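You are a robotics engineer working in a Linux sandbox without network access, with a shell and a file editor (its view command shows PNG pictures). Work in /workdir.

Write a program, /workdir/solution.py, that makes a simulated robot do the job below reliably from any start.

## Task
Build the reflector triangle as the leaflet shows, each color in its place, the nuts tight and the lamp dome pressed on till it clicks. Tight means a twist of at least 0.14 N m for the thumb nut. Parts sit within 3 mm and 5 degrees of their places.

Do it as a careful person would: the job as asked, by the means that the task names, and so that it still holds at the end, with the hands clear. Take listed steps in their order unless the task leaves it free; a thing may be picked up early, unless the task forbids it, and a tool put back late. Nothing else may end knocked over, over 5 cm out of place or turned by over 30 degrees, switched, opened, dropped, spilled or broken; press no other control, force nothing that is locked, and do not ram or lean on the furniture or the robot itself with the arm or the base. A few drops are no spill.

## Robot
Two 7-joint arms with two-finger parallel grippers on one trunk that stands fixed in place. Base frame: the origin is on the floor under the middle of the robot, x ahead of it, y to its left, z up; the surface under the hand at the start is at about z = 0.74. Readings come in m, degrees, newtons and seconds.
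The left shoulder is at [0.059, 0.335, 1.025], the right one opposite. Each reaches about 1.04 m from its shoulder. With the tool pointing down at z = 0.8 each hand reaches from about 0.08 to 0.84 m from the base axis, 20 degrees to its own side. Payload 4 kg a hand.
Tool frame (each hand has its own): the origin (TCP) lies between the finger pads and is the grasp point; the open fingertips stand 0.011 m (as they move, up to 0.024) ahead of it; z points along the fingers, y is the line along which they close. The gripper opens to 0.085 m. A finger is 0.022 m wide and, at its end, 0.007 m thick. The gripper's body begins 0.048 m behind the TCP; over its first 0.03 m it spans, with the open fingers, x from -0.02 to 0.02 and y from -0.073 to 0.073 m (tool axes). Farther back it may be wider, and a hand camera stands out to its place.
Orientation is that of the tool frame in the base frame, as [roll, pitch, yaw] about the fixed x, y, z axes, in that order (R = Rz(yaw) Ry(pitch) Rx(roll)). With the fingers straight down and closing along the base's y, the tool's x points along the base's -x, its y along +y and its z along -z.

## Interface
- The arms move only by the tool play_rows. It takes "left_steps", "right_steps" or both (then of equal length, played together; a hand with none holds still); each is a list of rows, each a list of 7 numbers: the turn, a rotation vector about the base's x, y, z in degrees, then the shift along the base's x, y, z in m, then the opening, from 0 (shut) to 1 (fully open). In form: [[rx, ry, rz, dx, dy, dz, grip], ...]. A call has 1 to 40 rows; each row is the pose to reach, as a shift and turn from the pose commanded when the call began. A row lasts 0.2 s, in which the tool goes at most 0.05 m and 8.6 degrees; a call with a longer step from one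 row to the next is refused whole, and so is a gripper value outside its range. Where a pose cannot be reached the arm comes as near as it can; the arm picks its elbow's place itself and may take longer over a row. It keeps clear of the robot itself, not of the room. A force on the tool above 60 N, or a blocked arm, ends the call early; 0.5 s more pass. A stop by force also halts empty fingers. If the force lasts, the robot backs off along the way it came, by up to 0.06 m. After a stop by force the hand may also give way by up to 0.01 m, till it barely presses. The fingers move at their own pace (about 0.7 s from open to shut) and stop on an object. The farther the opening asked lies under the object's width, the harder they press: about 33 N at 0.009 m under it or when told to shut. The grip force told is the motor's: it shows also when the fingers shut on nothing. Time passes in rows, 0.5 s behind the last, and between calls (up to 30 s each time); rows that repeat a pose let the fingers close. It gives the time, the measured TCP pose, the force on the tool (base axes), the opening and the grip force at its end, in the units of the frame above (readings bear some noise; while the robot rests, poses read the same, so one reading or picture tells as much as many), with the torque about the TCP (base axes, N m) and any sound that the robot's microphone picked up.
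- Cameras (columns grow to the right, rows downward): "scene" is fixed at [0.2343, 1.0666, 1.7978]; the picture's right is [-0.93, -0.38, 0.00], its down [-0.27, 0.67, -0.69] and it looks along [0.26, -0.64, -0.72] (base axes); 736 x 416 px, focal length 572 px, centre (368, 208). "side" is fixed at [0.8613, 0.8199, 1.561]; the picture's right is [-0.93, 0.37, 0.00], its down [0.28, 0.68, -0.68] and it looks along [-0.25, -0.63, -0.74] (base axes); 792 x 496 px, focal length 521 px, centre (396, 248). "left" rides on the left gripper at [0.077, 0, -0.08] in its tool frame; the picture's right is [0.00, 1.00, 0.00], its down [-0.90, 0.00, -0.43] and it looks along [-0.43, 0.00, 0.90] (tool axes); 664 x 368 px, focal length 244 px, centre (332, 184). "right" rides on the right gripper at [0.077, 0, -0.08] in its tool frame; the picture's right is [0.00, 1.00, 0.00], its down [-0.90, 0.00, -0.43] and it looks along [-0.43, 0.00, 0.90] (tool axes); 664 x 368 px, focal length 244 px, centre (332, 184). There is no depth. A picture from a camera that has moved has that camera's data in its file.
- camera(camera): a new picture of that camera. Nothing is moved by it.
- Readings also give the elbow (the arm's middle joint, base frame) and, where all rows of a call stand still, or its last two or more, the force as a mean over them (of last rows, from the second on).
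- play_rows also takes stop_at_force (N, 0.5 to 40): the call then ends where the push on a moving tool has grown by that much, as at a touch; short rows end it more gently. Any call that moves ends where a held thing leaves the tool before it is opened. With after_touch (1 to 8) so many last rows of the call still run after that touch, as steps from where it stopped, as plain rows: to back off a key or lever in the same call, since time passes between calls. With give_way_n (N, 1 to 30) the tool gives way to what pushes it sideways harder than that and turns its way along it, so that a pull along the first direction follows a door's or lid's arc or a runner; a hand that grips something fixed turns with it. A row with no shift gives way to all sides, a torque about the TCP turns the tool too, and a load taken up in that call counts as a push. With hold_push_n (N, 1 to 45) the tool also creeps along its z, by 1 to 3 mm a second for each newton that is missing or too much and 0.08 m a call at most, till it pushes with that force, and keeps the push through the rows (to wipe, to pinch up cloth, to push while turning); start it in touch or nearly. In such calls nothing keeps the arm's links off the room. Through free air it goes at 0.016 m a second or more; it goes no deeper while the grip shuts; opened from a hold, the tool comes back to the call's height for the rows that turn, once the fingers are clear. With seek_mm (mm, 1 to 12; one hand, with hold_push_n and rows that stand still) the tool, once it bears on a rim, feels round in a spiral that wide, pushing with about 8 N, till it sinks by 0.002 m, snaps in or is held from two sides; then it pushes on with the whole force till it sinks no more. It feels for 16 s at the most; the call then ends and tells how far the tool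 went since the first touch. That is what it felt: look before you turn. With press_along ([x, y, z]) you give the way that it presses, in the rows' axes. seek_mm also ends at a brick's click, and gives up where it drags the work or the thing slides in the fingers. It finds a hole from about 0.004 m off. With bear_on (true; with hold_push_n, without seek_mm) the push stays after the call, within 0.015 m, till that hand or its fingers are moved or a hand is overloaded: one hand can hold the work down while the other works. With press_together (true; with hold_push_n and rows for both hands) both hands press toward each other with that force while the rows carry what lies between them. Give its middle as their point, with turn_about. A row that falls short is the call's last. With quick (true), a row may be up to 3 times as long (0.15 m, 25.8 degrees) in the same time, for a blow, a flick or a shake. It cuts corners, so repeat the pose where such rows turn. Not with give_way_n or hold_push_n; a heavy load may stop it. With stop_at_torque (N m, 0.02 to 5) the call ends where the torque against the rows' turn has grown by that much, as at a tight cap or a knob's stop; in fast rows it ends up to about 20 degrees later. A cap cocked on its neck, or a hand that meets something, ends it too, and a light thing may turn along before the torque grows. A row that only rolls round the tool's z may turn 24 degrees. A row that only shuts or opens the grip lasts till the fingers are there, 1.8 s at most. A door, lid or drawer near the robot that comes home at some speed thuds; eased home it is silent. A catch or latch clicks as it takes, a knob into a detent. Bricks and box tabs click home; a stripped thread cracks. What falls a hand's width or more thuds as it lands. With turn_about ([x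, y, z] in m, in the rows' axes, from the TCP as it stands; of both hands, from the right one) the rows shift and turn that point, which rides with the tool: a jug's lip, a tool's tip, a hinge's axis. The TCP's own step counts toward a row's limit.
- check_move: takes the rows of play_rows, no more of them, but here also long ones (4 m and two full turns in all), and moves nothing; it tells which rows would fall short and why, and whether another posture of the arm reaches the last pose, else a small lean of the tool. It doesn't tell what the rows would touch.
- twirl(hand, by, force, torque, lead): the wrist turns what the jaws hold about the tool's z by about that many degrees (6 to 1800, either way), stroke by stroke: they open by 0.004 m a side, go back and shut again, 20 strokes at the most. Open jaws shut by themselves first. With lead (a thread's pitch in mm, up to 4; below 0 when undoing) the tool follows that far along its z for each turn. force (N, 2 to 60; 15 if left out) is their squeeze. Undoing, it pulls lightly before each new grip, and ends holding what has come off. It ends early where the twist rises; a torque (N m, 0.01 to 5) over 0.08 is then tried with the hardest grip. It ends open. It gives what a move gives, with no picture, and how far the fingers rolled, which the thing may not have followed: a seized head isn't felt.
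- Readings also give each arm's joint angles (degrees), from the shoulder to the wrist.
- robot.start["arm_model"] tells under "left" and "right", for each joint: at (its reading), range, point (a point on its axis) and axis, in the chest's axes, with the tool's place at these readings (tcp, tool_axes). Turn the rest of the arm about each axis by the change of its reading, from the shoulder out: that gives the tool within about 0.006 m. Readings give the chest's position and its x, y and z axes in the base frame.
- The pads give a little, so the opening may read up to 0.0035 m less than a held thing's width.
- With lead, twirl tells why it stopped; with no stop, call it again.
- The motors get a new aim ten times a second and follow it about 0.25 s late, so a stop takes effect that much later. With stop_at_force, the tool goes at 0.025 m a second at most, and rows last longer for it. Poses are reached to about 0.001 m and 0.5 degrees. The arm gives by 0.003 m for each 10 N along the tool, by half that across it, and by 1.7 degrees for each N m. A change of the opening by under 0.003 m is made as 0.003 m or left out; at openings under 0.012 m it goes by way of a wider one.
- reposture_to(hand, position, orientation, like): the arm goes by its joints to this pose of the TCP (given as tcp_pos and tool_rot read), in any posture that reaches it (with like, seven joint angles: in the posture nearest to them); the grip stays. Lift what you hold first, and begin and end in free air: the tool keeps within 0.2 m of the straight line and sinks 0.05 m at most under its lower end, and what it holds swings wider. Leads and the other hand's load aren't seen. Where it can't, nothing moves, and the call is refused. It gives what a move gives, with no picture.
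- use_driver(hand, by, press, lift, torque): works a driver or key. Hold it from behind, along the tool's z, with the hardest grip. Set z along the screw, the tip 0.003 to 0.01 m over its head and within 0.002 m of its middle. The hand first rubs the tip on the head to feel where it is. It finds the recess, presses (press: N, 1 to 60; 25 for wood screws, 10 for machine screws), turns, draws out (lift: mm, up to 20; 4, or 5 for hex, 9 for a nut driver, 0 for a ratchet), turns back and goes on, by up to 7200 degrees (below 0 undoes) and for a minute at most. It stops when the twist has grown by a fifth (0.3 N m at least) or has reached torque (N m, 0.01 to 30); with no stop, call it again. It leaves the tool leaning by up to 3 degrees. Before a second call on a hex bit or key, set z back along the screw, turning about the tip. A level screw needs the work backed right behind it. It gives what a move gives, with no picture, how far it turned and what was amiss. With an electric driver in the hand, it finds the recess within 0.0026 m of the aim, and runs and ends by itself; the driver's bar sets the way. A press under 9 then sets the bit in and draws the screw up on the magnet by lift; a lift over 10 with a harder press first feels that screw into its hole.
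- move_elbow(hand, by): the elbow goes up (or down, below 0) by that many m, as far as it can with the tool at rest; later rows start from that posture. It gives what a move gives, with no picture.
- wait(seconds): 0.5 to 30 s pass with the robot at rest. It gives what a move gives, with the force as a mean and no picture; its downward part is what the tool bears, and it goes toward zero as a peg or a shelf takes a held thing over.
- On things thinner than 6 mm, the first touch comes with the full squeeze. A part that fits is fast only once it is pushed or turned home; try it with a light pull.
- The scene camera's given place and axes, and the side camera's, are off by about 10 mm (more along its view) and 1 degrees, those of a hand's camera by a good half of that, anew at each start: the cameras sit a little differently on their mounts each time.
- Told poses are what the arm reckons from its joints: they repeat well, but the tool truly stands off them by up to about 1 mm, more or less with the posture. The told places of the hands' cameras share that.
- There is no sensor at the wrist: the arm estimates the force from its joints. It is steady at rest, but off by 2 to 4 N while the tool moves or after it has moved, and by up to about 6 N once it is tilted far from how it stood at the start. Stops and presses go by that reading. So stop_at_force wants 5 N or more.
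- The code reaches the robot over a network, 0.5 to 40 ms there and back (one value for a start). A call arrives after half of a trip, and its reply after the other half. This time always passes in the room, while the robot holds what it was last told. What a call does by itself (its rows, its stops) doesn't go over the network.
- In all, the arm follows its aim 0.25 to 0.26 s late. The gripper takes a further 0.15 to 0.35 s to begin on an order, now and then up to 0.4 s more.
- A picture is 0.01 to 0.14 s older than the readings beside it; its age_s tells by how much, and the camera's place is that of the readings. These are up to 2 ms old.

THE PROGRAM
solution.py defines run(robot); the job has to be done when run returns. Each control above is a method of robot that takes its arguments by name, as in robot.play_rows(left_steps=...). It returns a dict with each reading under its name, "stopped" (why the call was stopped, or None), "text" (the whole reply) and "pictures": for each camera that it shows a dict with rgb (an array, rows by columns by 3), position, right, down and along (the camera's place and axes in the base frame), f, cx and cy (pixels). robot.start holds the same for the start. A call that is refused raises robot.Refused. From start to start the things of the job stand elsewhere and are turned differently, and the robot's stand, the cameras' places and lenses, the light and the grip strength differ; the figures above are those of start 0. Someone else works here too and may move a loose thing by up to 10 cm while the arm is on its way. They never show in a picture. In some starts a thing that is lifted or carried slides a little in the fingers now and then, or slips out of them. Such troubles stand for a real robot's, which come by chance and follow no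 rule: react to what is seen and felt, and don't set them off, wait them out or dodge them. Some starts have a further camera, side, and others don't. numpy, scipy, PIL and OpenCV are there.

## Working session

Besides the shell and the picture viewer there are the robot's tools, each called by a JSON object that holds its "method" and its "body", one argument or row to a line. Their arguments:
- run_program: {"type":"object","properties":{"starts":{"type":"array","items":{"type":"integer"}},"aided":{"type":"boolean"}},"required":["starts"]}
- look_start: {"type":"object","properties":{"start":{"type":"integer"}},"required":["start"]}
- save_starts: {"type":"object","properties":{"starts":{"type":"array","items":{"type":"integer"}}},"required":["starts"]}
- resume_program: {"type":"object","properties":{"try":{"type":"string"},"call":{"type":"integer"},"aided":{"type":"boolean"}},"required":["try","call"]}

Start 0 reads:
clock: 0.0
left_tcp_pos: [0.4281, 0.1677, 1.086]
left_tool_rot: [-179.9, 0.1, -179.9]
left_ft_force: [0.1, -0.1, -0.3]
left_torque: [0.02, 0.01, 0.0]
left_opening: 0.0852
left_grip_force: 0.1
left_joint angles: [-12.6, 18.7, -50.8, 83.7, 14.4, 84.3, 141.9]
left_elbow: [0.1849, 0.366, 1.4249]
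right_tcp_pos: [0.5088, -0.1909, 1.0325]
right_tool_rot: [180.0, 0.0, -180.0]
right_ft_force: [0.0, 0.0, 0.0]
right_torque: [-0.01, 0.0, -0.01]
right_opening: 0.0852
right_grip_force: 0.1
right_joint angles: [-10.8, 29.6, -46.4, 79.0, 21.3, 80.2, 144.7]
right_elbow: [0.259, -0.3749, 1.393]
chest position: [-0.0002, -0.0, 1.0248]
chest axes: [[1.0, 0.0004, 0.0], [-0.0004, 1.0, 0.0], [0.0, 0.0, 1.0]]
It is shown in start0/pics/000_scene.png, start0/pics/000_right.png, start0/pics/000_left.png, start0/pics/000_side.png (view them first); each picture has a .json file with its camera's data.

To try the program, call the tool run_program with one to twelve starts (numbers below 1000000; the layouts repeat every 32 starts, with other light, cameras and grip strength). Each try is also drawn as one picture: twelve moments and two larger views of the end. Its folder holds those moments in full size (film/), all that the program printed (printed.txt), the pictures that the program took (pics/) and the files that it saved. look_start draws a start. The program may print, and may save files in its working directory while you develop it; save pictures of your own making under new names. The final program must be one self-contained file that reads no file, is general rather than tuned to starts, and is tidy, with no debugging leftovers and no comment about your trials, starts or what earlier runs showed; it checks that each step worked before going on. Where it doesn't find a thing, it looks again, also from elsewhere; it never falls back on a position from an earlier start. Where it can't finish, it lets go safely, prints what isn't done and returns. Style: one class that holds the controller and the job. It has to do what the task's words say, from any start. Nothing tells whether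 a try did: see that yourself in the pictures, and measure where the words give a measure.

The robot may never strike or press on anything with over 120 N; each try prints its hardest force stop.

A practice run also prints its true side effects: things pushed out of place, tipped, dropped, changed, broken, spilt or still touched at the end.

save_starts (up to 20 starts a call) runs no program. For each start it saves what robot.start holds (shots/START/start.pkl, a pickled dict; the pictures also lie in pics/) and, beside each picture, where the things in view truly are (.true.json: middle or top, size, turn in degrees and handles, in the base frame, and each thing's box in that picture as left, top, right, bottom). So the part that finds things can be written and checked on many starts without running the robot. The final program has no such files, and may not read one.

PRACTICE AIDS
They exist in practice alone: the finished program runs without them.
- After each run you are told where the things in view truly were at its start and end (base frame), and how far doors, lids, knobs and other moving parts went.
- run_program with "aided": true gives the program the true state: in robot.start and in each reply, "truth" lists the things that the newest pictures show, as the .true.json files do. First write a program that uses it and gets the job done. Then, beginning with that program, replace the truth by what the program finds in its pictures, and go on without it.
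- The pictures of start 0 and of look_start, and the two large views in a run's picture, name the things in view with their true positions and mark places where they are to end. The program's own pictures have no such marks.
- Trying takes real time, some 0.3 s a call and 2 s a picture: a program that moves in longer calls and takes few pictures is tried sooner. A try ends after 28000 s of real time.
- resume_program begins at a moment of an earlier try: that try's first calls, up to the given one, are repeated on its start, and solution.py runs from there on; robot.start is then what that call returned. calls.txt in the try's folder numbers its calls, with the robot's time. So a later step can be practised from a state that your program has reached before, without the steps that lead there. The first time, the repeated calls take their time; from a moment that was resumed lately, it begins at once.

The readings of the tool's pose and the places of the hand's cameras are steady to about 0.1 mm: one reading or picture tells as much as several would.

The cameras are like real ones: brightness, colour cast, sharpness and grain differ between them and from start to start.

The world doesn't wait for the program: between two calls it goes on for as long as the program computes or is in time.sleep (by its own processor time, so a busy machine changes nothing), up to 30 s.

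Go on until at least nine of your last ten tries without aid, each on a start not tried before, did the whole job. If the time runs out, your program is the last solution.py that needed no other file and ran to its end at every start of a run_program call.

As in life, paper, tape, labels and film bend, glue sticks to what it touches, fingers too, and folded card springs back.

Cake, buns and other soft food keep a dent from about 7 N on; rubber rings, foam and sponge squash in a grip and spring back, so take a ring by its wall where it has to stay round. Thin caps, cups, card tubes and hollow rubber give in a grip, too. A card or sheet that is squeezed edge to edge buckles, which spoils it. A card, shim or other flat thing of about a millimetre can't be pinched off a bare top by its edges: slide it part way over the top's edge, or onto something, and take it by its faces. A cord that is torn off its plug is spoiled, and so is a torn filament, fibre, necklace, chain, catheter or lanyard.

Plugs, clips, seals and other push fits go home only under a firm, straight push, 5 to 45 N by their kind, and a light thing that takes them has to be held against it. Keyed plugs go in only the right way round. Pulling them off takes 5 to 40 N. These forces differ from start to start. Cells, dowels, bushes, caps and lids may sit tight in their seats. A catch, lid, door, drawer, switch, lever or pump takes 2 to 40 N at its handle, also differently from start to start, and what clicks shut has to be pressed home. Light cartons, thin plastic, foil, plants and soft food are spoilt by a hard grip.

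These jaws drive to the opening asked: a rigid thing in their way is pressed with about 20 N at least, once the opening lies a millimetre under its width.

```bash
cd /workdir; ls -laR . | head -50; cat start0/pics/*.json; nproc; free -g; python3 -V
```

```text
.:
total 16
drwxr-xr-x  4 agent agent 4096 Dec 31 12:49 .
drwxr-xr-x 22 root  root  4096 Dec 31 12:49 ..
drwxr-xr-x  2 agent agent 4096 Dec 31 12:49 pics
drwxr-xr-x  3 agent agent 4096 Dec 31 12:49 start0

./pics:
total 8
drwxr-xr-x 2 agent agent 4096 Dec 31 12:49 .
drwxr-xr-x 4 agent agent 4096 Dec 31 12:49 ..

./start0:
total 12
drwxr-xr-x 3 agent agent 4096 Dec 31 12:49 .
drwxr-xr-x 4 agent agent 4096 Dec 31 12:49 ..
drwxr-xr-x 2 agent agent 4096 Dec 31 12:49 pics

./start0/pics:
total 1680
drwxr-xr-x 2 agent agent   4096 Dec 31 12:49 .
drwxr-xr-x 3 agent agent   4096 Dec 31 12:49 ..
-rw-r--r-- 1 agent agent    196 Jan  1  1970 000_left.json
-rw-r--r-- 1 agent agent 369542 Jan  1  1970 000_left.png
-rw-r--r-- 1 agent agent    193 Jan  1  1970 000_right.json
-rw-r--r-- 1 agent agent 306204 Jan  1  1970 000_right.png
-rw-r--r-- 1 agent agent    199 Jan  1  1970 000_scene.json
-rw-r--r-- 1 agent agent 481359 Jan  1  1970 000_scene.png
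-rw-r--r-- 1 agent agent    196 Jan  1  1970 000_side.json
-rw-r--r-- 1 agent agent 531794 Jan  1  1970 000_side.png
{"position": [0.3507, 0.1681, 1.1662], "right": [-0.0033, 1.0, -0.0013], "down": [0.9016, 0.0036, 0.4325], "along": [0.4325, 0.0003, -0.9016], "f": 244.4, "cx": 332.0, "cy": 184.0, "age_s": 0.039}{"position": [0.4319, -0.1908, 1.1123], "right": [-0.0021, 1.0, 0.0001], "down": [0.902, 0.0019, 0.4317], "along": [0.4317, 0.001, -0.902], "f": 244.4, "cx": 332.0, "cy": 184.0, "age_s": 0.026}{"position": [0.2343, 1.0666, 1.7978], "right": [-0.9256, -0.3786, 0.0], "down": [-0.2724, 0.6659, -0.6945], "along": [0.2629, -0.6428, -0.7195], "f": 571.5, "cx": 368.0, "cy": 208.0, "age_s": 0.072}{"position": [0.8613, 0.8199, 1.561], "right": [-0.9274, 0.3741, 0.0], "down": [0.2755, 0.683, -0.6765], "along": [-0.2531, -0.6274, -0.7364], "f": 520.8, "cx": 396.0, "cy": 248.0, "age_s": 0.069}2
               total        used        free      shared  buff/cache   available
Mem:               3           0           3           0           0           3
Swap:              0           0           0
Python 3.13.15
```

View /workdir/start0/pics/000_scene.png

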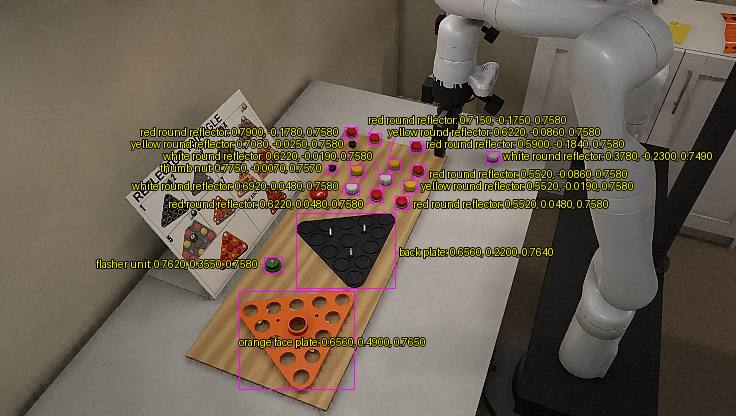

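View /workdir/start0/pics/000_right.png

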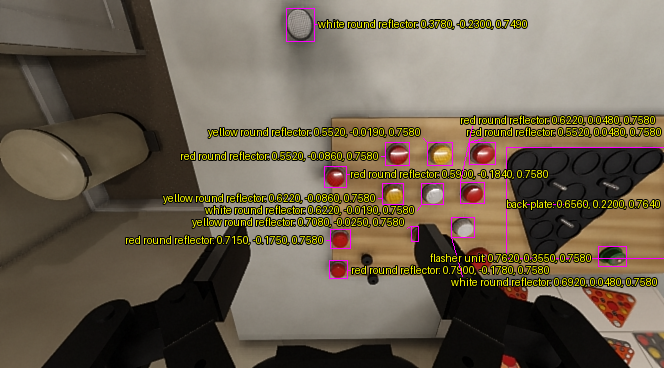

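View /workdir/start0/pics/000_left.png

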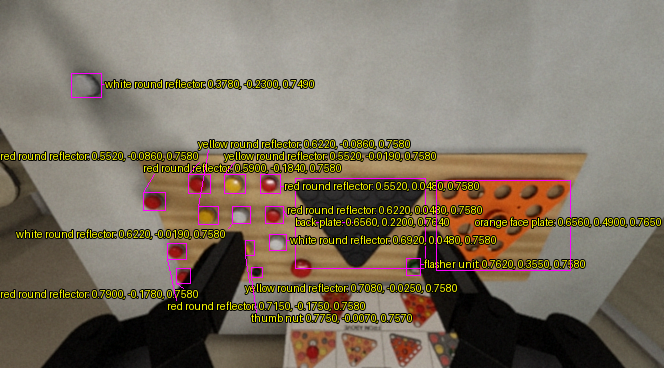

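View /workdir/start0/pics/000_side.png

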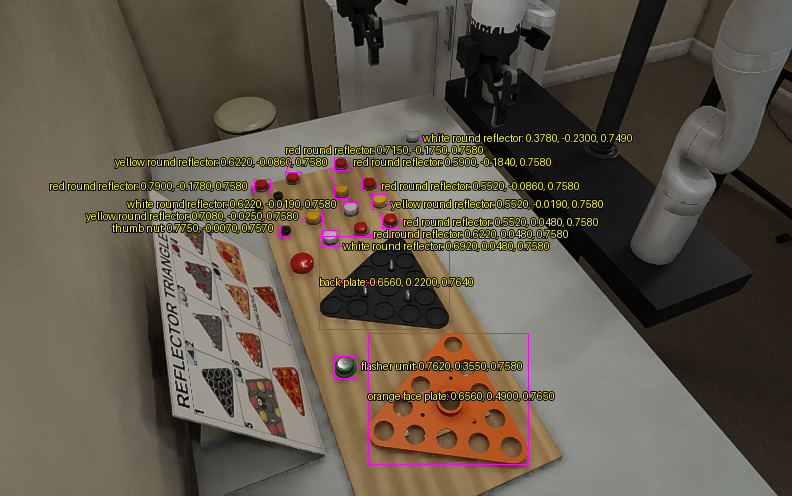

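{"method": "save_starts", "body": {
  "starts": [0,1,2,3,4,5,6,7,8,9,10,11,12,13,14,15,16,17,18,19]
}}

```text
shots/0: start.pkl, pics/000_scene.true.json, pics/000_right.true.json, pics/000_left.true.json, pics/000_side.true.json
shots/1: start.pkl, pics/000_scene.true.json, pics/000_right.true.json, pics/000_left.true.json, pics/000_side.true.json
shots/2: start.pkl, pics/000_scene.true.json, pics/000_right.true.json, pics/000_left.true.json, pics/000_side.true.json
shots/3: start.pkl, pics/000_scene.true.json, pics/000_right.true.json, pics/000_left.true.json, pics/000_side.true.json
shots/4: start.pkl, pics/000_scene.true.json, pics/000_right.true.json, pics/000_left.true.json, pics/000_side.true.json
shots/5: start.pkl, pics/000_scene.true.json, pics/000_right.true.json, pics/000_left.true.json, pics/000_side.true.json
shots/6: start.pkl, pics/000_scene.true.json, pics/000_right.true.json, pics/000_left.true.json, pics/000_side.true.json
shots/7: start.pkl, pics/000_scene.true.json, pics/000_right.true.json, pics/000_left.true.json, pics/000_side.true.json
shots/8: start.pkl, pics/000_scene.true.json, pics/000_right.true.json, pics/000_left.true.json, pics/000_side.true.json
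shots/9: start.pkl, pics/000_scene.true.json, pics/000_right.true.json, pics/000_left.true.json, pics/000_side.true.json
shots/10: start.pkl, pics/000_scene.true.json, pics/000_right.true.json, pics/000_left.true.json, pics/000_side.true.json
shots/11: start.pkl, pics/000_scene.true.json, pics/000_right.true.json, pics/000_left.true.json, pics/000_side.true.json
shots/12: start.pkl, pics/000_scene.true.json, pics/000_right.true.json, pics/000_left.true.json, pics/000_side.true.json
shots/13: start.pkl, pics/000_scene.true.json, pics/000_right.true.json, pics/000_left.true.json, pics/000_side.true.json
shots/14: start.pkl, pics/000_scene.true.json, pics/000_right.true.json, pics/000_left.true.json, pics/000_side.true.json
shots/15: start.pkl, pics/000_scene.true.json, pics/000_right.true.json, pics/000_left.true.json, pics/000_side.true.json
shots/16: start.pkl, pics/000_scene.true.json, pics/000_right.true.json, pics/000_left.true.json, pics/000_side.true.json
shots/17: start.pkl, pics/000_scene.true.json, pics/000_right.true.json, pics/000_left.true.json, pics/000_side.true.json
shots/18: start.pkl, pics/000_scene.true.json, pics/000_right.true.json, pics/000_left.true.json, pics/000_side.true.json
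shots/19: start.pkl, pics/000_scene.true.json, pics/000_right.true.json, pics/000_left.true.json, pics/000_side.true.json
```

```bash
cd /workdir; ls -R shots/0; cat shots/0/pics/*scene*.true.json; df -h .; pip list 2>/dev/null
```

```text
shots/0:
pics
start.pkl

shots/0/pics:
000_left.json
000_left.png
000_left.true.json
000_right.json
000_right.png
000_right.true.json
000_scene.json
000_scene.png
000_scene.true.json
000_side.json
000_side.png
000_side.true.json
{"time_s": 0.0, "things": [{"name": "back plate", "centre": [0.656, 0.22, 0.764], "size": [0.25, 0.223, 0.031], "yaw": -90.0, "tilt": 0, "foot_top_z": [0.749, 0.78], "box": [296, 213, 395, 288]}, {"name": "white round reflector", "centre": [0.622, -0.019, 0.758], "size": [0.036, 0.036, 0.018], "yaw": -90.0, "tilt": 0, "foot_top_z": [0.749, 0.767], "box": [379, 174, 392, 186]}, {"name": "red round reflector", "centre": [0.552, 0.048, 0.758], "size": [0.036, 0.036, 0.018], "yaw": -90.0, "tilt": 0, "foot_top_z": [0.749, 0.767], "box": [395, 196, 409, 209]}, {"name": "yellow round reflector", "centre": [0.708, -0.025, 0.758], "size": [0.036, 0.036, 0.018], "yaw": -154.0, "tilt": 0, "foot_top_z": [0.749, 0.767], "box": [350, 165, 364, 177]}, {"name": "red round reflector", "centre": [0.59, -0.184, 0.758], "size": [0.036, 0.036, 0.018], "yaw": 158.0, "tilt": 0, "foot_top_z": [0.749, 0.767], "box": [410, 141, 422, 152]}, {"name": "white round reflector", "centre": [0.378, -0.23, 0.749], "size": [0.036, 0.036, 0.018], "yaw": 11.0, "tilt": 0, "foot_top_z": [0.74, 0.758], "box": [486, 151, 499, 163]}, {"name": "red round reflector", "centre": [0.79, -0.178, 0.758], "size": [0.036, 0.036, 0.018], "yaw": -141.0, "tilt": 0, "foot_top_z": [0.749, 0.767], "box": [345, 127, 357, 138]}, {"name": "yellow round reflector", "centre":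 [0.552, -0.019, 0.758], "size": [0.036, 0.036, 0.018], "yaw": -90.0, "tilt": 0, "foot_top_z": [0.749, 0.767], "box": [403, 180, 417, 192]}, {"name": "red round reflector", "centre": [0.622, 0.048, 0.758], "size": [0.036, 0.036, 0.018], "yaw": -90.0, "tilt": 0, "foot_top_z": [0.749, 0.767], "box": [370, 189, 383, 202]}, {"name": "white round reflector", "centre": [0.692, 0.048, 0.758], "size": [0.036, 0.036, 0.018], "yaw": -90.0, "tilt": 0, "foot_top_z": [0.749, 0.767], "box": [345, 183, 359, 195]}, {"name": "red round reflector", "centre": [0.552, -0.086, 0.758], "size": [0.036, 0.036, 0.018], "yaw": -90.0, "tilt": 0, "foot_top_z": [0.749, 0.767], "box": [411, 165, 425, 177]}, {"name": "yellow round reflector", "centre": [0.622, -0.086, 0.758], "size": [0.036, 0.036, 0.018], "yaw": -90.0, "tilt": 0, "foot_top_z": [0.749, 0.767], "box": [388, 159, 400, 171]}, {"name": "red round reflector", "centre": [0.715, -0.175, 0.758], "size": [0.036, 0.036, 0.018], "yaw": 5.0, "tilt": 0, "foot_top_z": [0.749, 0.767], "box": [368, 133, 381, 144]}, {"name": "flasher unit", "centre": [0.762, 0.355, 0.758], "size": [0.04, 0.04, 0.018], "yaw": -90.0, "tilt": 0, "foot_top_z": [0.749, 0.766], "box": [264, 257, 282, 273]}, {"name": "orange face plate", "centre": [0.656, 0.49, 0.765], "size": [0.25, 0.223, 0.017], "yaw": -90.0, "tilt": 0, "foot_top_z": [0.757, 0.774], "box": [239, 291, 354, 389]}, {"name": "thumb nut", "centre": [0.775, -0.007, 0.757], "size": [0.022, 0.022, 0.016], "yaw": 119.0, "tilt": 0, "foot_top_z": [0.749, 0.765], "box": [328, 164, 336, 172]}]}Filesystem      Size  Used Avail Use% Mounted on
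/dev/vda        252G  1.5G   80G   2% /
```

```bash
cd /workdir; mkdir -p tools tmp; cat > tools/summ.py <<'E'
import json,glob,sys,pickle
for s in sys.argv[1:]:
    th={}
    for f in glob.glob(f'shots/{s}/pics/*.true.json'):
        for t in json.load(open(f))['things']:
            th[(t['name'],tuple(t['centre']))]=t
    print('start',s)
    for k in sorted(th):
        t=th[k]; print('  ',{a:b for a,b in t.items() if a!='box'})
E
python3 tools/summ.py 0 1 2 3 | cut -c1-220; python3 -c "
import pickle
d=pickle.load(open('shots/0/start.pkl','rb'))
for k,v in d.items():
    if k!='pictures': print(k,':',v)
for k,v in d['pictures'].items(): print(k,{a:(b if a!='rgb' else b.shape) for a,b in v.items()})
import cv2,scipy,numpy;print(cv2.__version__,scipy.__version__,numpy.__version__)
"
```

```text
start 0
   {'name': 'back plate', 'centre': [0.656, 0.22, 0.764], 'size': [0.25, 0.223, 0.031], 'yaw': -90.0, 'tilt': 0, 'foot_top_z': [0.749, 0.78]}
   {'name': 'flasher unit', 'centre': [0.762, 0.355, 0.758], 'size': [0.04, 0.04, 0.018], 'yaw': -90.0, 'tilt': 0, 'foot_top_z': [0.749, 0.766]}
   {'name': 'orange face plate', 'centre': [0.656, 0.49, 0.765], 'size': [0.25, 0.223, 0.017], 'yaw': -90.0, 'tilt': 0, 'foot_top_z': [0.757, 0.774]}
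   {'name': 'red round reflector', 'centre': [0.552, -0.086, 0.758], 'size': [0.036, 0.036, 0.018], 'yaw': -90.0, 'tilt': 0, 'foot_top_z': [0.749, 0.767]}
   {'name': 'red round reflector', 'centre': [0.552, 0.048, 0.758], 'size': [0.036, 0.036, 0.018], 'yaw': -90.0, 'tilt': 0, 'foot_top_z': [0.749, 0.767]}
   {'name': 'red round reflector', 'centre': [0.59, -0.184, 0.758], 'size': [0.036, 0.036, 0.018], 'yaw': 158.0, 'tilt': 0, 'foot_top_z': [0.749, 0.767]}
   {'name': 'red round reflector', 'centre': [0.622, 0.048, 0.758], 'size': [0.036, 0.036, 0.018], 'yaw': -90.0, 'tilt': 0, 'foot_top_z': [0.749, 0.767]}
   {'name': 'red round reflector', 'centre': [0.715, -0.175, 0.758], 'size': [0.036, 0.036, 0.018], 'yaw': 5.0, 'tilt': 0, 'foot_top_z': [0.749, 0.767]}
   {'name': 'red round reflector', 'centre': [0.79, -0.178, 0.758], 'size': [0.036, 0.036, 0.018], 'yaw': -141.0, 'tilt': 0, 'foot_top_z': [0.749, 0.767]}
   {'name': 'thumb nut', 'centre': [0.775, -0.007, 0.757], 'size': [0.022, 0.022, 0.016], 'yaw': 119.0, 'tilt': 0, 'foot_top_z': [0.749, 0.765]}
   {'name': 'white round reflector', 'centre': [0.378, -0.23, 0.749], 'size': [0.036, 0.036, 0.018], 'yaw': 11.0, 'tilt': 0, 'foot_top_z': [0.74, 0.758]}
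   {'name': 'white round reflector', 'centre': [0.622, -0.019, 0.758], 'size': [0.036, 0.036, 0.018], 'yaw': -90.0, 'tilt': 0, 'foot_top_z': [0.749, 0.767]}
   {'name': 'white round reflector', 'centre': [0.692, 0.048, 0.758], 'size': [0.036, 0.036, 0.018], 'yaw': -90.0, 'tilt': 0, 'foot_top_z': [0.749, 0.767]}
   {'name': 'yellow round reflector', 'centre': [0.552, -0.019, 0.758], 'size': [0.036, 0.036, 0.018], 'yaw': -90.0, 'tilt': 0, 'foot_top_z': [0.749, 0.767]}
   {'name': 'yellow round reflector', 'centre': [0.622, -0.086, 0.758], 'size': [0.036, 0.036, 0.018], 'yaw': -90.0, 'tilt': 0, 'foot_top_z': [0.749, 0.767]}
   {'name': 'yellow round reflector', 'centre': [0.708, -0.025, 0.758], 'size': [0.036, 0.036, 0.018], 'yaw': -154.0, 'tilt': 0, 'foot_top_z': [0.749, 0.767]}
start 1
   {'name': 'back plate', 'centre': [0.606, 0.07, 0.764], 'size': [0.25, 0.223, 0.031], 'yaw': -90.0, 'tilt': 0, 'foot_top_z': [0.749, 0.78]}
   {'name': 'flasher unit', 'centre': [0.712, 0.205, 0.758], 'size': [0.04, 0.04, 0.018], 'yaw': -90.0, 'tilt': 0, 'foot_top_z': [0.749, 0.766]}
   {'name': 'orange face plate', 'centre': [0.529, 0.35, 0.765], 'size': [0.25, 0.223, 0.017], 'yaw': 3.0, 'tilt': 0, 'foot_top_z': [0.757, 0.774]}
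   {'name': 'red round reflector', 'centre': [0.449, -0.358, 0.749], 'size': [0.036, 0.036, 0.018], 'yaw': 99.0, 'tilt': 0, 'foot_top_z': [0.74, 0.758]}
   {'name': 'red round reflector', 'centre': [0.502, -0.236, 0.758], 'size': [0.036, 0.036, 0.018], 'yaw': -90.0, 'tilt': 0, 'foot_top_z': [0.749, 0.767]}
   {'name': 'red round reflector', 'centre': [0.502, -0.102, 0.758], 'size': [0.036, 0.036, 0.018], 'yaw': -90.0, 'tilt': 0, 'foot_top_z': [0.749, 0.767]}
   {'name': 'red round reflector', 'centre': [0.572, -0.102, 0.758], 'size': [0.036, 0.036, 0.018], 'yaw': -90.0, 'tilt': 0, 'foot_top_z': [0.749, 0.767]}
   {'name': 'red round reflector', 'centre': [0.664, -0.212, 0.758], 'size': [0.036, 0.036, 0.018], 'yaw': 165.0, 'tilt': 0, 'foot_top_z': [0.749, 0.767]}
   {'name': 'red round reflector', 'centre': [0.698, -0.337, 0.758], 'size': [0.036, 0.036, 0.018], 'yaw': 24.0, 'tilt': 0, 'foot_top_z': [0.749, 0.767]}
   {'name': 'thumb nut', 'centre': [0.698, -0.132, 0.757], 'size': [0.022, 0.022, 0.016], 'yaw': 169.0, 'tilt': 0, 'foot_top_z': [0.749, 0.765]}
   {'name': 'white round reflector', 'centre': [0.551, -0.4, 0.749], 'size': [0.036, 0.036, 0.018], 'yaw': -177.0, 'tilt': 0, 'foot_top_z': [0.74, 0.758]}
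   {'name': 'white round reflector', 'centre': [0.572, -0.169, 0.758], 'size': [0.036, 0.036, 0.018], 'yaw': -90.0, 'tilt': 0, 'foot_top_z': [0.749, 0.767]}
   {'name': 'white round reflector', 'centre': [0.642, -0.102, 0.758], 'size': [0.036, 0.036, 0.018], 'yaw': -90.0, 'tilt': 0, 'foot_top_z': [0.749, 0.767]}
   {'name': 'yellow round reflector', 'centre': [0.502, -0.169, 0.758], 'size': [0.036, 0.036, 0.018], 'yaw': -90.0, 'tilt': 0, 'foot_top_z': [0.749, 0.767]}
   {'name': 'yellow round reflector', 'centre': [0.572, -0.236, 0.758], 'size': [0.036, 0.036, 0.018], 'yaw': -90.0, 'tilt': 0, 'foot_top_z': [0.749, 0.767]}
   {'name': 'yellow round reflector', 'centre': [0.775, -0.34, 0.755], 'size': [0.036, 0.036, 0.018], 'yaw': 80.0, 'tilt': 25, 'foot_top_z': [0.738, 0.772]}
start 2
   {'name': 'back plate', 'centre': [0.656, 0.17, 0.764], 'size': [0.25, 0.223, 0.031], 'yaw': -90.0, 'tilt': 0, 'foot_top_z': [0.749, 0.78]}
   {'name': 'flasher unit', 'centre': [0.734, 0.391, 0.758], 'size': [0.04, 0.04, 0.018], 'yaw': 95.0, 'tilt': 0, 'foot_top_z': [0.749, 0.766]}
   {'name': 'orange face plate', 'centre': [0.558, 0.439, 0.764], 'size': [0.25, 0.223, 0.017], 'yaw': 180.0, 'tilt': 6, 'foot_top_z': [0.742, 0.786]}
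   {'name': 'red round reflector', 'centre': [0.552, -0.136, 0.758], 'size': [0.036, 0.036, 0.018], 'yaw': -90.0, 'tilt': 0, 'foot_top_z': [0.749, 0.767]}
   {'name': 'red round reflector', 'centre': [0.552, -0.002, 0.758], 'size': [0.036, 0.036, 0.018], 'yaw': -90.0, 'tilt': 0, 'foot_top_z': [0.749, 0.767]}
   {'name': 'red round reflector', 'centre': [0.591, -0.298, 0.749], 'size': [0.036, 0.036, 0.018], 'yaw': -62.0, 'tilt': 0, 'foot_top_z': [0.74, 0.758]}
   {'name': 'red round reflector', 'centre': [0.622, -0.002, 0.758], 'size': [0.036, 0.036, 0.018], 'yaw': -90.0, 'tilt': 0, 'foot_top_z': [0.749, 0.767]}
   {'name': 'red round reflector', 'centre': [0.692, -0.069, 0.758], 'size': [0.036, 0.036, 0.018], 'yaw': -90.0, 'tilt': 0, 'foot_top_z': [0.749, 0.767]}
   {'name': 'red round reflector', 'centre': [0.83, -0.233, 0.754], 'size': [0.036, 0.036, 0.018], 'yaw': -19.0, 'tilt': 19, 'foot_top_z': [0.738, 0.77]}
   {'name': 'thumb nut', 'centre': [0.802, -0.02, 0.757], 'size': [0.022, 0.022, 0.016], 'yaw': -174.0, 'tilt': 0, 'foot_top_z': [0.749, 0.765]}
   {'name': 'white round reflector', 'centre': [0.501, -0.16, 0.758], 'size': [0.036, 0.036, 0.018], 'yaw': -174.0, 'tilt': 0, 'foot_top_z': [0.749, 0.767]}
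   {'name': 'white round reflector', 'centre': [0.622, -0.069, 0.758], 'size': [0.036, 0.036, 0.018], 'yaw': -90.0, 'tilt': 0, 'foot_top_z': [0.749, 0.767]}
   {'name': 'white round reflector', 'centre': [0.692, -0.002, 0.758], 'size': [0.036, 0.036, 0.018], 'yaw': -90.0, 'tilt': 0, 'foot_top_z': [0.749, 0.767]}
   {'name': 'yellow round reflector', 'centre': [0.552, -0.069, 0.758], 'size': [0.036, 0.036, 0.018], 'yaw': -90.0, 'tilt': 0, 'foot_top_z': [0.749, 0.767]}
   {'name': 'yellow round reflector', 'centre': [0.622, -0.136, 0.758], 'size': [0.036, 0.036, 0.018], 'yaw': -90.0, 'tilt': 0, 'foot_top_z': [0.749, 0.767]}
   {'name': 'yellow round reflector', 'centre': [0.71, -0.14, 0.758], 'size': [0.036, 0.036, 0.018], 'yaw': -86.0, 'tilt': 0, 'foot_top_z': [0.749, 0.767]}
start 3
   {'name': 'back plate', 'centre': [0.606, 0.27, 0.764], 'size': [0.25, 0.223, 0.031], 'yaw': -90.0, 'tilt': 0, 'foot_top_z': [0.749, 0.78]}
   {'name': 'flasher unit', 'centre': [0.712, 0.405, 0.758], 'size': [0.04, 0.04, 0.018], 'yaw': -90.0, 'tilt': 0, 'foot_top_z': [0.749, 0.766]}
   {'name': 'orange face plate', 'centre': [0.487, 0.547, 0.762], 'size': [0.25, 0.223, 0.017], 'yaw': 90.0, 'tilt': 6, 'foot_top_z': [0.742, 0.782]}
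   {'name': 'red round reflector', 'centre': [0.347, -0.046, 0.749], 'size': [0.036, 0.036, 0.018], 'yaw': 27.0, 'tilt': 0, 'foot_top_z': [0.74, 0.758]}
   {'name': 'red round reflector', 'centre': [0.502, 0.098, 0.758], 'size': [0.036, 0.036, 0.018], 'yaw': -90.0, 'tilt': 0, 'foot_top_z': [0.749, 0.767]}
   {'name': 'red round reflector', 'centre': [0.572, -0.192, 0.749], 'size': [0.036, 0.036, 0.018], 'yaw': 130.0, 'tilt': 0, 'foot_top_z': [0.74, 0.758]}
   {'name': 'red round reflector', 'centre': [0.572, 0.098, 0.758], 'size': [0.036, 0.036, 0.018], 'yaw': -90.0, 'tilt': 0, 'foot_top_z': [0.749, 0.767]}
   {'name': 'red round reflector', 'centre': [0.631, -0.044, 0.758], 'size': [0.036, 0.036, 0.018], 'yaw': -24.0, 'tilt': 0, 'foot_top_z': [0.749, 0.767]}
   {'name': 'red round reflector', 'centre': [0.65, -0.129, 0.758], 'size': [0.036, 0.036, 0.018], 'yaw': -60.0, 'tilt': 0, 'foot_top_z': [0.749, 0.767]}
   {'name': 'thumb nut', 'centre': [0.735, 0.068, 0.757], 'size': [0.022, 0.022, 0.016], 'yaw': 44.0, 'tilt': 0, 'foot_top_z': [0.749, 0.765]}
   {'name': 'white round reflector', 'centre': [0.43, -0.129, 0.753], 'size': [0.036, 0.036, 0.018], 'yaw': -115.0, 'tilt': 16, 'foot_top_z': [0.738, 0.769]}
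   {'name': 'white round reflector', 'centre': [0.572, 0.031, 0.758], 'size': [0.036, 0.036, 0.018], 'yaw': -90.0, 'tilt': 0, 'foot_top_z': [0.749, 0.767]}
   {'name': 'white round reflector', 'centre': [0.642, 0.098, 0.758], 'size': [0.036, 0.036, 0.018], 'yaw': -90.0, 'tilt': 0, 'foot_top_z': [0.749, 0.767]}
   {'name': 'yellow round reflector', 'centre': [0.502, 0.031, 0.758], 'size': [0.036, 0.036, 0.018], 'yaw': -90.0, 'tilt': 0, 'foot_top_z': [0.749, 0.767]}
   {'name': 'yellow round reflector', 'centre': [0.56, -0.038, 0.758], 'size': [0.036, 0.036, 0.018], 'yaw': -164.0, 'tilt': 0, 'foot_top_z': [0.749, 0.767]}
   {'name': 'yellow round reflector', 'centre': [0.771, -0.147, 0.755], 'size': [0.036, 0.036, 0.018], 'yaw': 146.0, 'tilt': 24, 'foot_top_z': [0.737, 0.773]}
stopped : None
text : clock: 0.0
left_tcp_pos: [0.4281, 0.1677, 1.086]
left_tool_rot: [-179.9, 0.1, -179.9]
left_ft_force: [0.1, -0.1, -0.3]
left_torque: [0.02, 0.01, 0.0]
left_opening: 0.0852
left_grip_force: 0.1
left_joint angles: [-12.6, 18.7, -50.8, 83.7, 14.4, 84.3, 141.9]
left_elbow: [0.1849, 0.366, 1.4249]
right_tcp_pos: [0.5088, -0.1909, 1.0325]
right_tool_rot: [180.0, 0.0, -180.0]
right_ft_force: [0.0, 0.0, 0.0]
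right_torque: [-0.01, 0.0, -0.01]
right_opening: 0.0852
right_grip_force: 0.1
right_joint angles: [-10.8, 29.6, -46.4, 79.0, 21.3, 80.2, 144.7]
right_elbow: [0.259, -0.3749, 1.393]
chest position: [-0.0002, -0.0, 1.0248]
chest axes: [[1.0, 0.0004, 0.0], [-0.0004, 1.0, 0.0], [0.0, 0.0, 1.0]]
clock : 0.0
left_tcp_pos : [0.4281, 0.1677, 1.086]
left_tool_rot : [-179.9, 0.1, -179.9]
left_ft_force : [0.1, -0.1, -0.3]
left_torque : [0.02, 0.01, 0.0]
left_opening : 0.0852
left_grip_force : 0.1
left_joint angles : [-12.6, 18.7, -50.8, 83.7, 14.4, 84.3, 141.9]
left_elbow : [0.1849, 0.366, 1.4249]
right_tcp_pos : [0.5088, -0.1909, 1.0325]
right_tool_rot : [180.0, 0.0, -180.0]
right_ft_force : [0.0, 0.0, 0.0]
right_torque : [-0.01, 0.0, -0.01]
right_opening : 0.0852
right_grip_force : 0.1
right_joint angles : [-10.8, 29.6, -46.4, 79.0, 21.3, 80.2, 144.7]
right_elbow : [0.259, -0.3749, 1.393]
chest position : [-0.0002, -0.0, 1.0248]
chest axes : [[1.0, 0.0004, 0.0], [-0.0004, 1.0, 0.0], [0.0, 0.0, 1.0]]
arm_model : {'left': {'at': [-12.63, 18.72, -50.79, 83.74, 14.45, 84.26, 141.87], 'range': [[-175.0, 175.0], [-126.0, 126.0], [-175.0, 175.0], [2.0, 145.0], [-175.0, 175.0], [-117.0, 117.0], [-175.0, 175.0]], 'point': [[0.06, 0.33, -0.1284], [0.0588, 0.3352, 0.0], [0.1233, 0.3562, 0.1993], [0.1855, 0.366, 0.4001], [0.3451, 0.2331, 0.3812], [0.4279, 0.168, 0.3708], [0.428, 0.1676, 0.2033]], 'axis': [[0.0, 0.0, -1.0], [-0.2186, 0.9758, 0.0], [0.3131, 0.0701, 0.9471], [0.5779, 0.7773, -0.2486], [0.7833, -0.6138, -0.0983], [0.6168, 0.7872, -0.0004], [0.0011, -0.0014, -1.0]], 'slides': [False, False, False, False, False, False, False], 'tcp': [0.4282, 0.1674, 0.0613], 'tool_axes': [[-1.0, -0.0008, -0.0011], [-0.0008, 1.0, -0.0014], [0.0011, -0.0014, -1.0]]}, 'right': {'at': [-10.83, 29.62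, -46.37, 79.03, 21.29, 80.23, 144.66], 'range': [[-175.0, 175.0], [-126.0, 126.0], [-175.0, 175.0], [2.0, 145.0], [-175.0, 175.0], [-117.0, 117.0], [-175.0, 175.0]], 'point': [[0.06, -0.33, -0.1284], [0.059, -0.3353, 0.0], [0.1599, -0.3611, 0.1829], [0.2589, -0.3755, 0.3681], [0.4234, -0.2517, 0.335], [0.5085, -0.1912, 0.3171], [0.5085, -0.1911, 0.1497]], 'axis': [[0.0, 0.0, 1.0], [0.1878, 0.9822, 0.0], [-0.4854, 0.0928, -0.8693], [-0.4885, 0.7959, 0.3578], [-0.8042, -0.5697, 0.1693], [-0.5781, 0.816, -0.0001], [-0.0003, -0.0001, 1.0]], 'slides': [False, False, False, False, False, False, False], 'tcp': [0.5085, -0.1911, 0.0076], 'tool_axes': [[-1.0, 0.0004, -0.0003], [0.0004, 1.0, 0.0001], [0.0003, 0.0001, -1.0]]}}
scene {'position': array([0.2343, 1.0666, 1.7978]), 'right': array([-0.9256, -0.3786,  0.    ]), 'down': array([-0.2724,  0.6659, -0.6945]), 'along': array([ 0.2629, -0.6428, -0.7195]), 'f': 571.5, 'cx': 368.0, 'cy': 208.0, 'age_s': 0.072, 'rgb': (416, 736, 3)}
right {'position': array([ 0.4319, -0.1908,  1.1123]), 'right': array([-2.1e-03,  1.0e+00,  1.0e-04]), 'down': array([0.902 , 0.0019, 0.4317]), 'along': array([ 0.4317,  0.001 , -0.902 ]), 'f': 244.4, 'cx': 332.0, 'cy': 184.0, 'age_s': 0.026, 'rgb': (368, 664, 3)}
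left {'position': array([0.3507, 0.1681, 1.1662]), 'right': array([-0.0033,  1.    , -0.0013]), 'down': array([0.9016, 0.0036, 0.4325]), 'along': array([ 4.325e-01,  3.000e-04, -9.016e-01]), 'f': 244.4, 'cx': 332.0, 'cy': 184.0, 'age_s': 0.039, 'rgb': (368, 664, 3)}
side {'position': array([0.8613, 0.8199, 1.561 ]), 'right': array([-0.9274,  0.3741,  0.    ]), 'down': array([ 0.2755,  0.683 , -0.6765]), 'along': array([-0.2531, -0.6274, -0.7364]), 'f': 520.8, 'cx': 396.0, 'cy': 248.0, 'age_s': 0.069, 'rgb': (496, 792, 3)}
4.12.0 1.16.1 2.3.5
```

```bash
cd /workdir; cat > tools/mont.py <<'E'
import sys,cv2,numpy as np
out=sys.argv[1]; cols=int(sys.argv[2]); sc=float(sys.argv[3])
ims=[cv2.imread(f) for f in sys.argv[4:]]
h=max(i.shape[0] for i in ims); w=max(i.shape[1] for i in ims)
rows=(len(ims)+cols-1)//cols
M=np.zeros((rows*h,cols*w,3),np.uint8)
for k,i in enumerate(ims):
    i=i.copy(); cv2.putText(i,sys.argv[4+k][-32:],(3,12),0,0.4,(0,255,0),1)
    M[k//cols*h:k//cols*h+i.shape[0],k%cols*w:k%cols*w+i.shape[1]]=i
cv2.imwrite(out,cv2.resize(M,None,fx=sc,fy=sc,interpolation=cv2.INTER_AREA if sc<1 else cv2.INTER_CUBIC))
E
python3 tools/mont.py tmp/m.png 3 0.8 shots/{1,2,3,4,5,6,7,8,9}/pics/000_scene.png
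```

```text
(no output)
```

View /workdir/tmp/m.png

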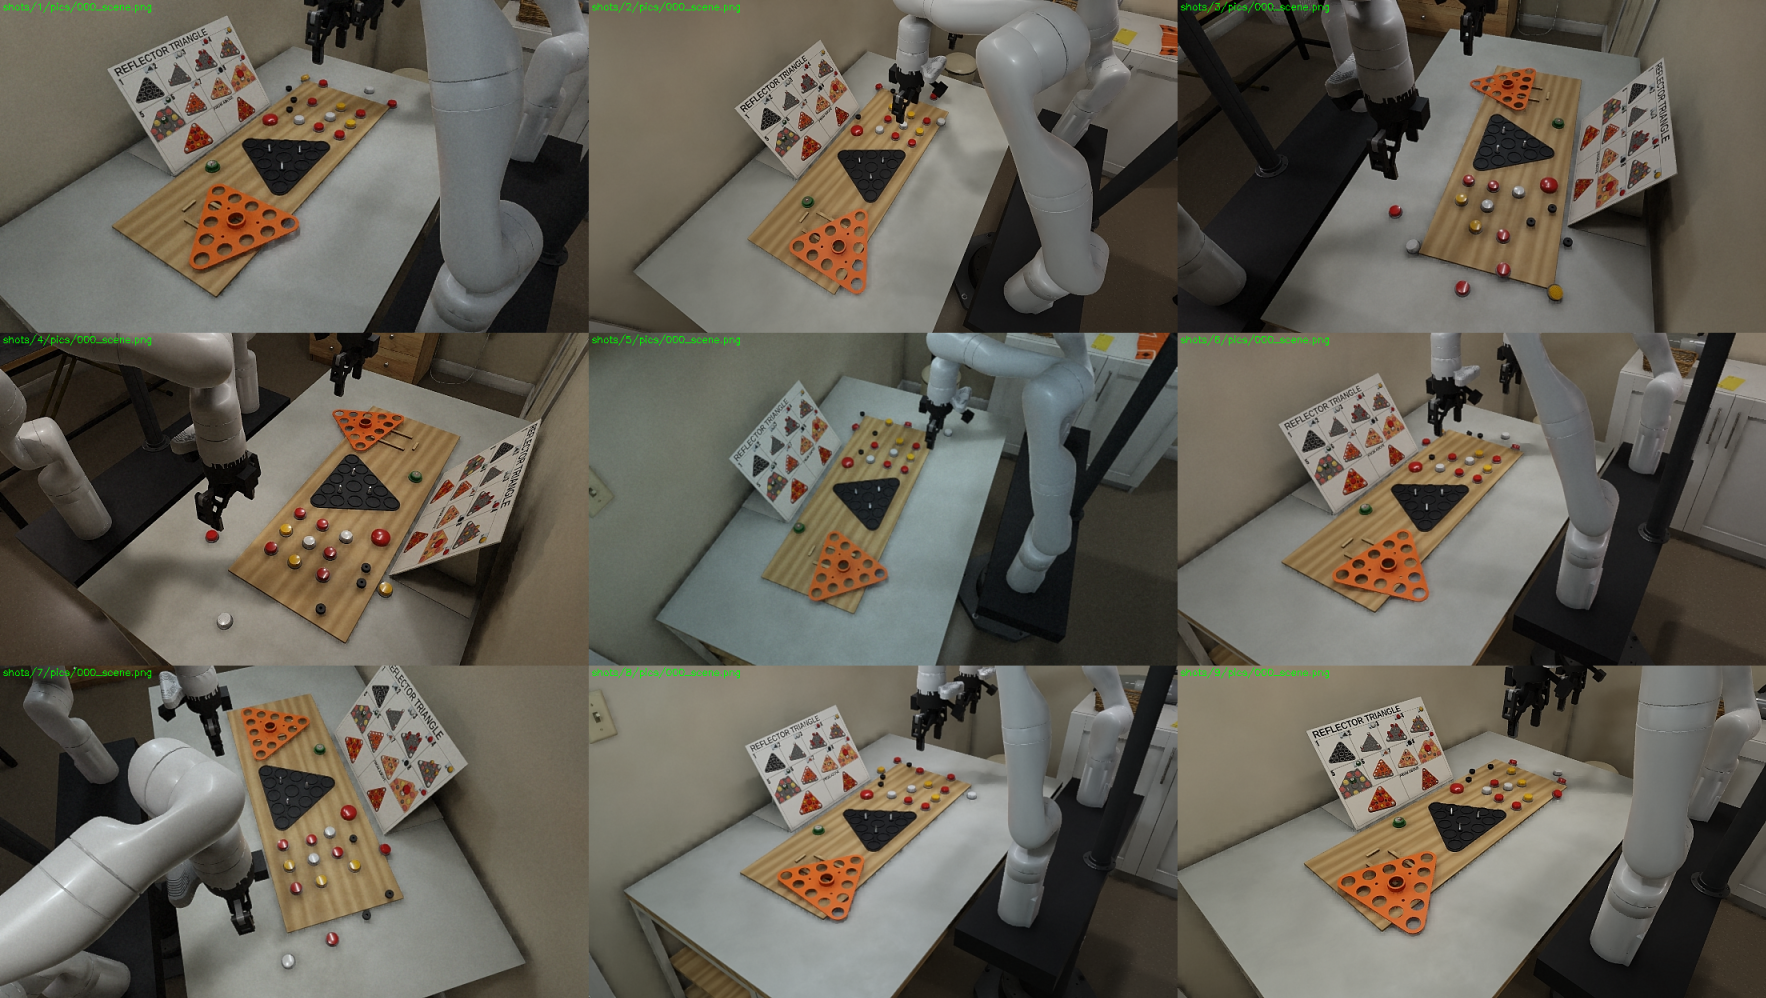

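{"method": "save_starts", "body": {
  "starts": [20,21,22,23,24,25,26,27,28,29,30,31]
}}

```text
shots/20: start.pkl, pics/000_scene.true.json, pics/000_right.true.json, pics/000_left.true.json, pics/000_side.true.json
shots/21: start.pkl, pics/000_scene.true.json, pics/000_right.true.json, pics/000_left.true.json, pics/000_side.true.json
shots/22: start.pkl, pics/000_scene.true.json, pics/000_right.true.json, pics/000_left.true.json, pics/000_side.true.json
shots/23: start.pkl, pics/000_scene.true.json, pics/000_right.true.json, pics/000_left.true.json, pics/000_side.true.json
shots/24: start.pkl, pics/000_scene.true.json, pics/000_right.true.json, pics/000_left.true.json, pics/000_side.true.json
shots/25: start.pkl, pics/000_scene.true.json, pics/000_right.true.json, pics/000_left.true.json, pics/000_side.true.json
shots/26: start.pkl, pics/000_scene.true.json, pics/000_right.true.json, pics/000_left.true.json, pics/000_side.true.json
shots/27: start.pkl, pics/000_scene.true.json, pics/000_right.true.json, pics/000_left.true.json, pics/000_side.true.json
shots/28: start.pkl, pics/000_scene.true.json, pics/000_right.true.json, pics/000_left.true.json, pics/000_side.true.json
shots/29: start.pkl, pics/000_scene.true.json, pics/000_right.true.json, pics/000_left.true.json, pics/000_side.true.json
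shots/30: start.pkl, pics/000_scene.true.json, pics/000_right.true.json, pics/000_left.true.json, pics/000_side.true.json
shots/31: start.pkl, pics/000_scene.true.json, pics/000_right.true.json, pics/000_left.true.json, pics/000_side.true.json
```

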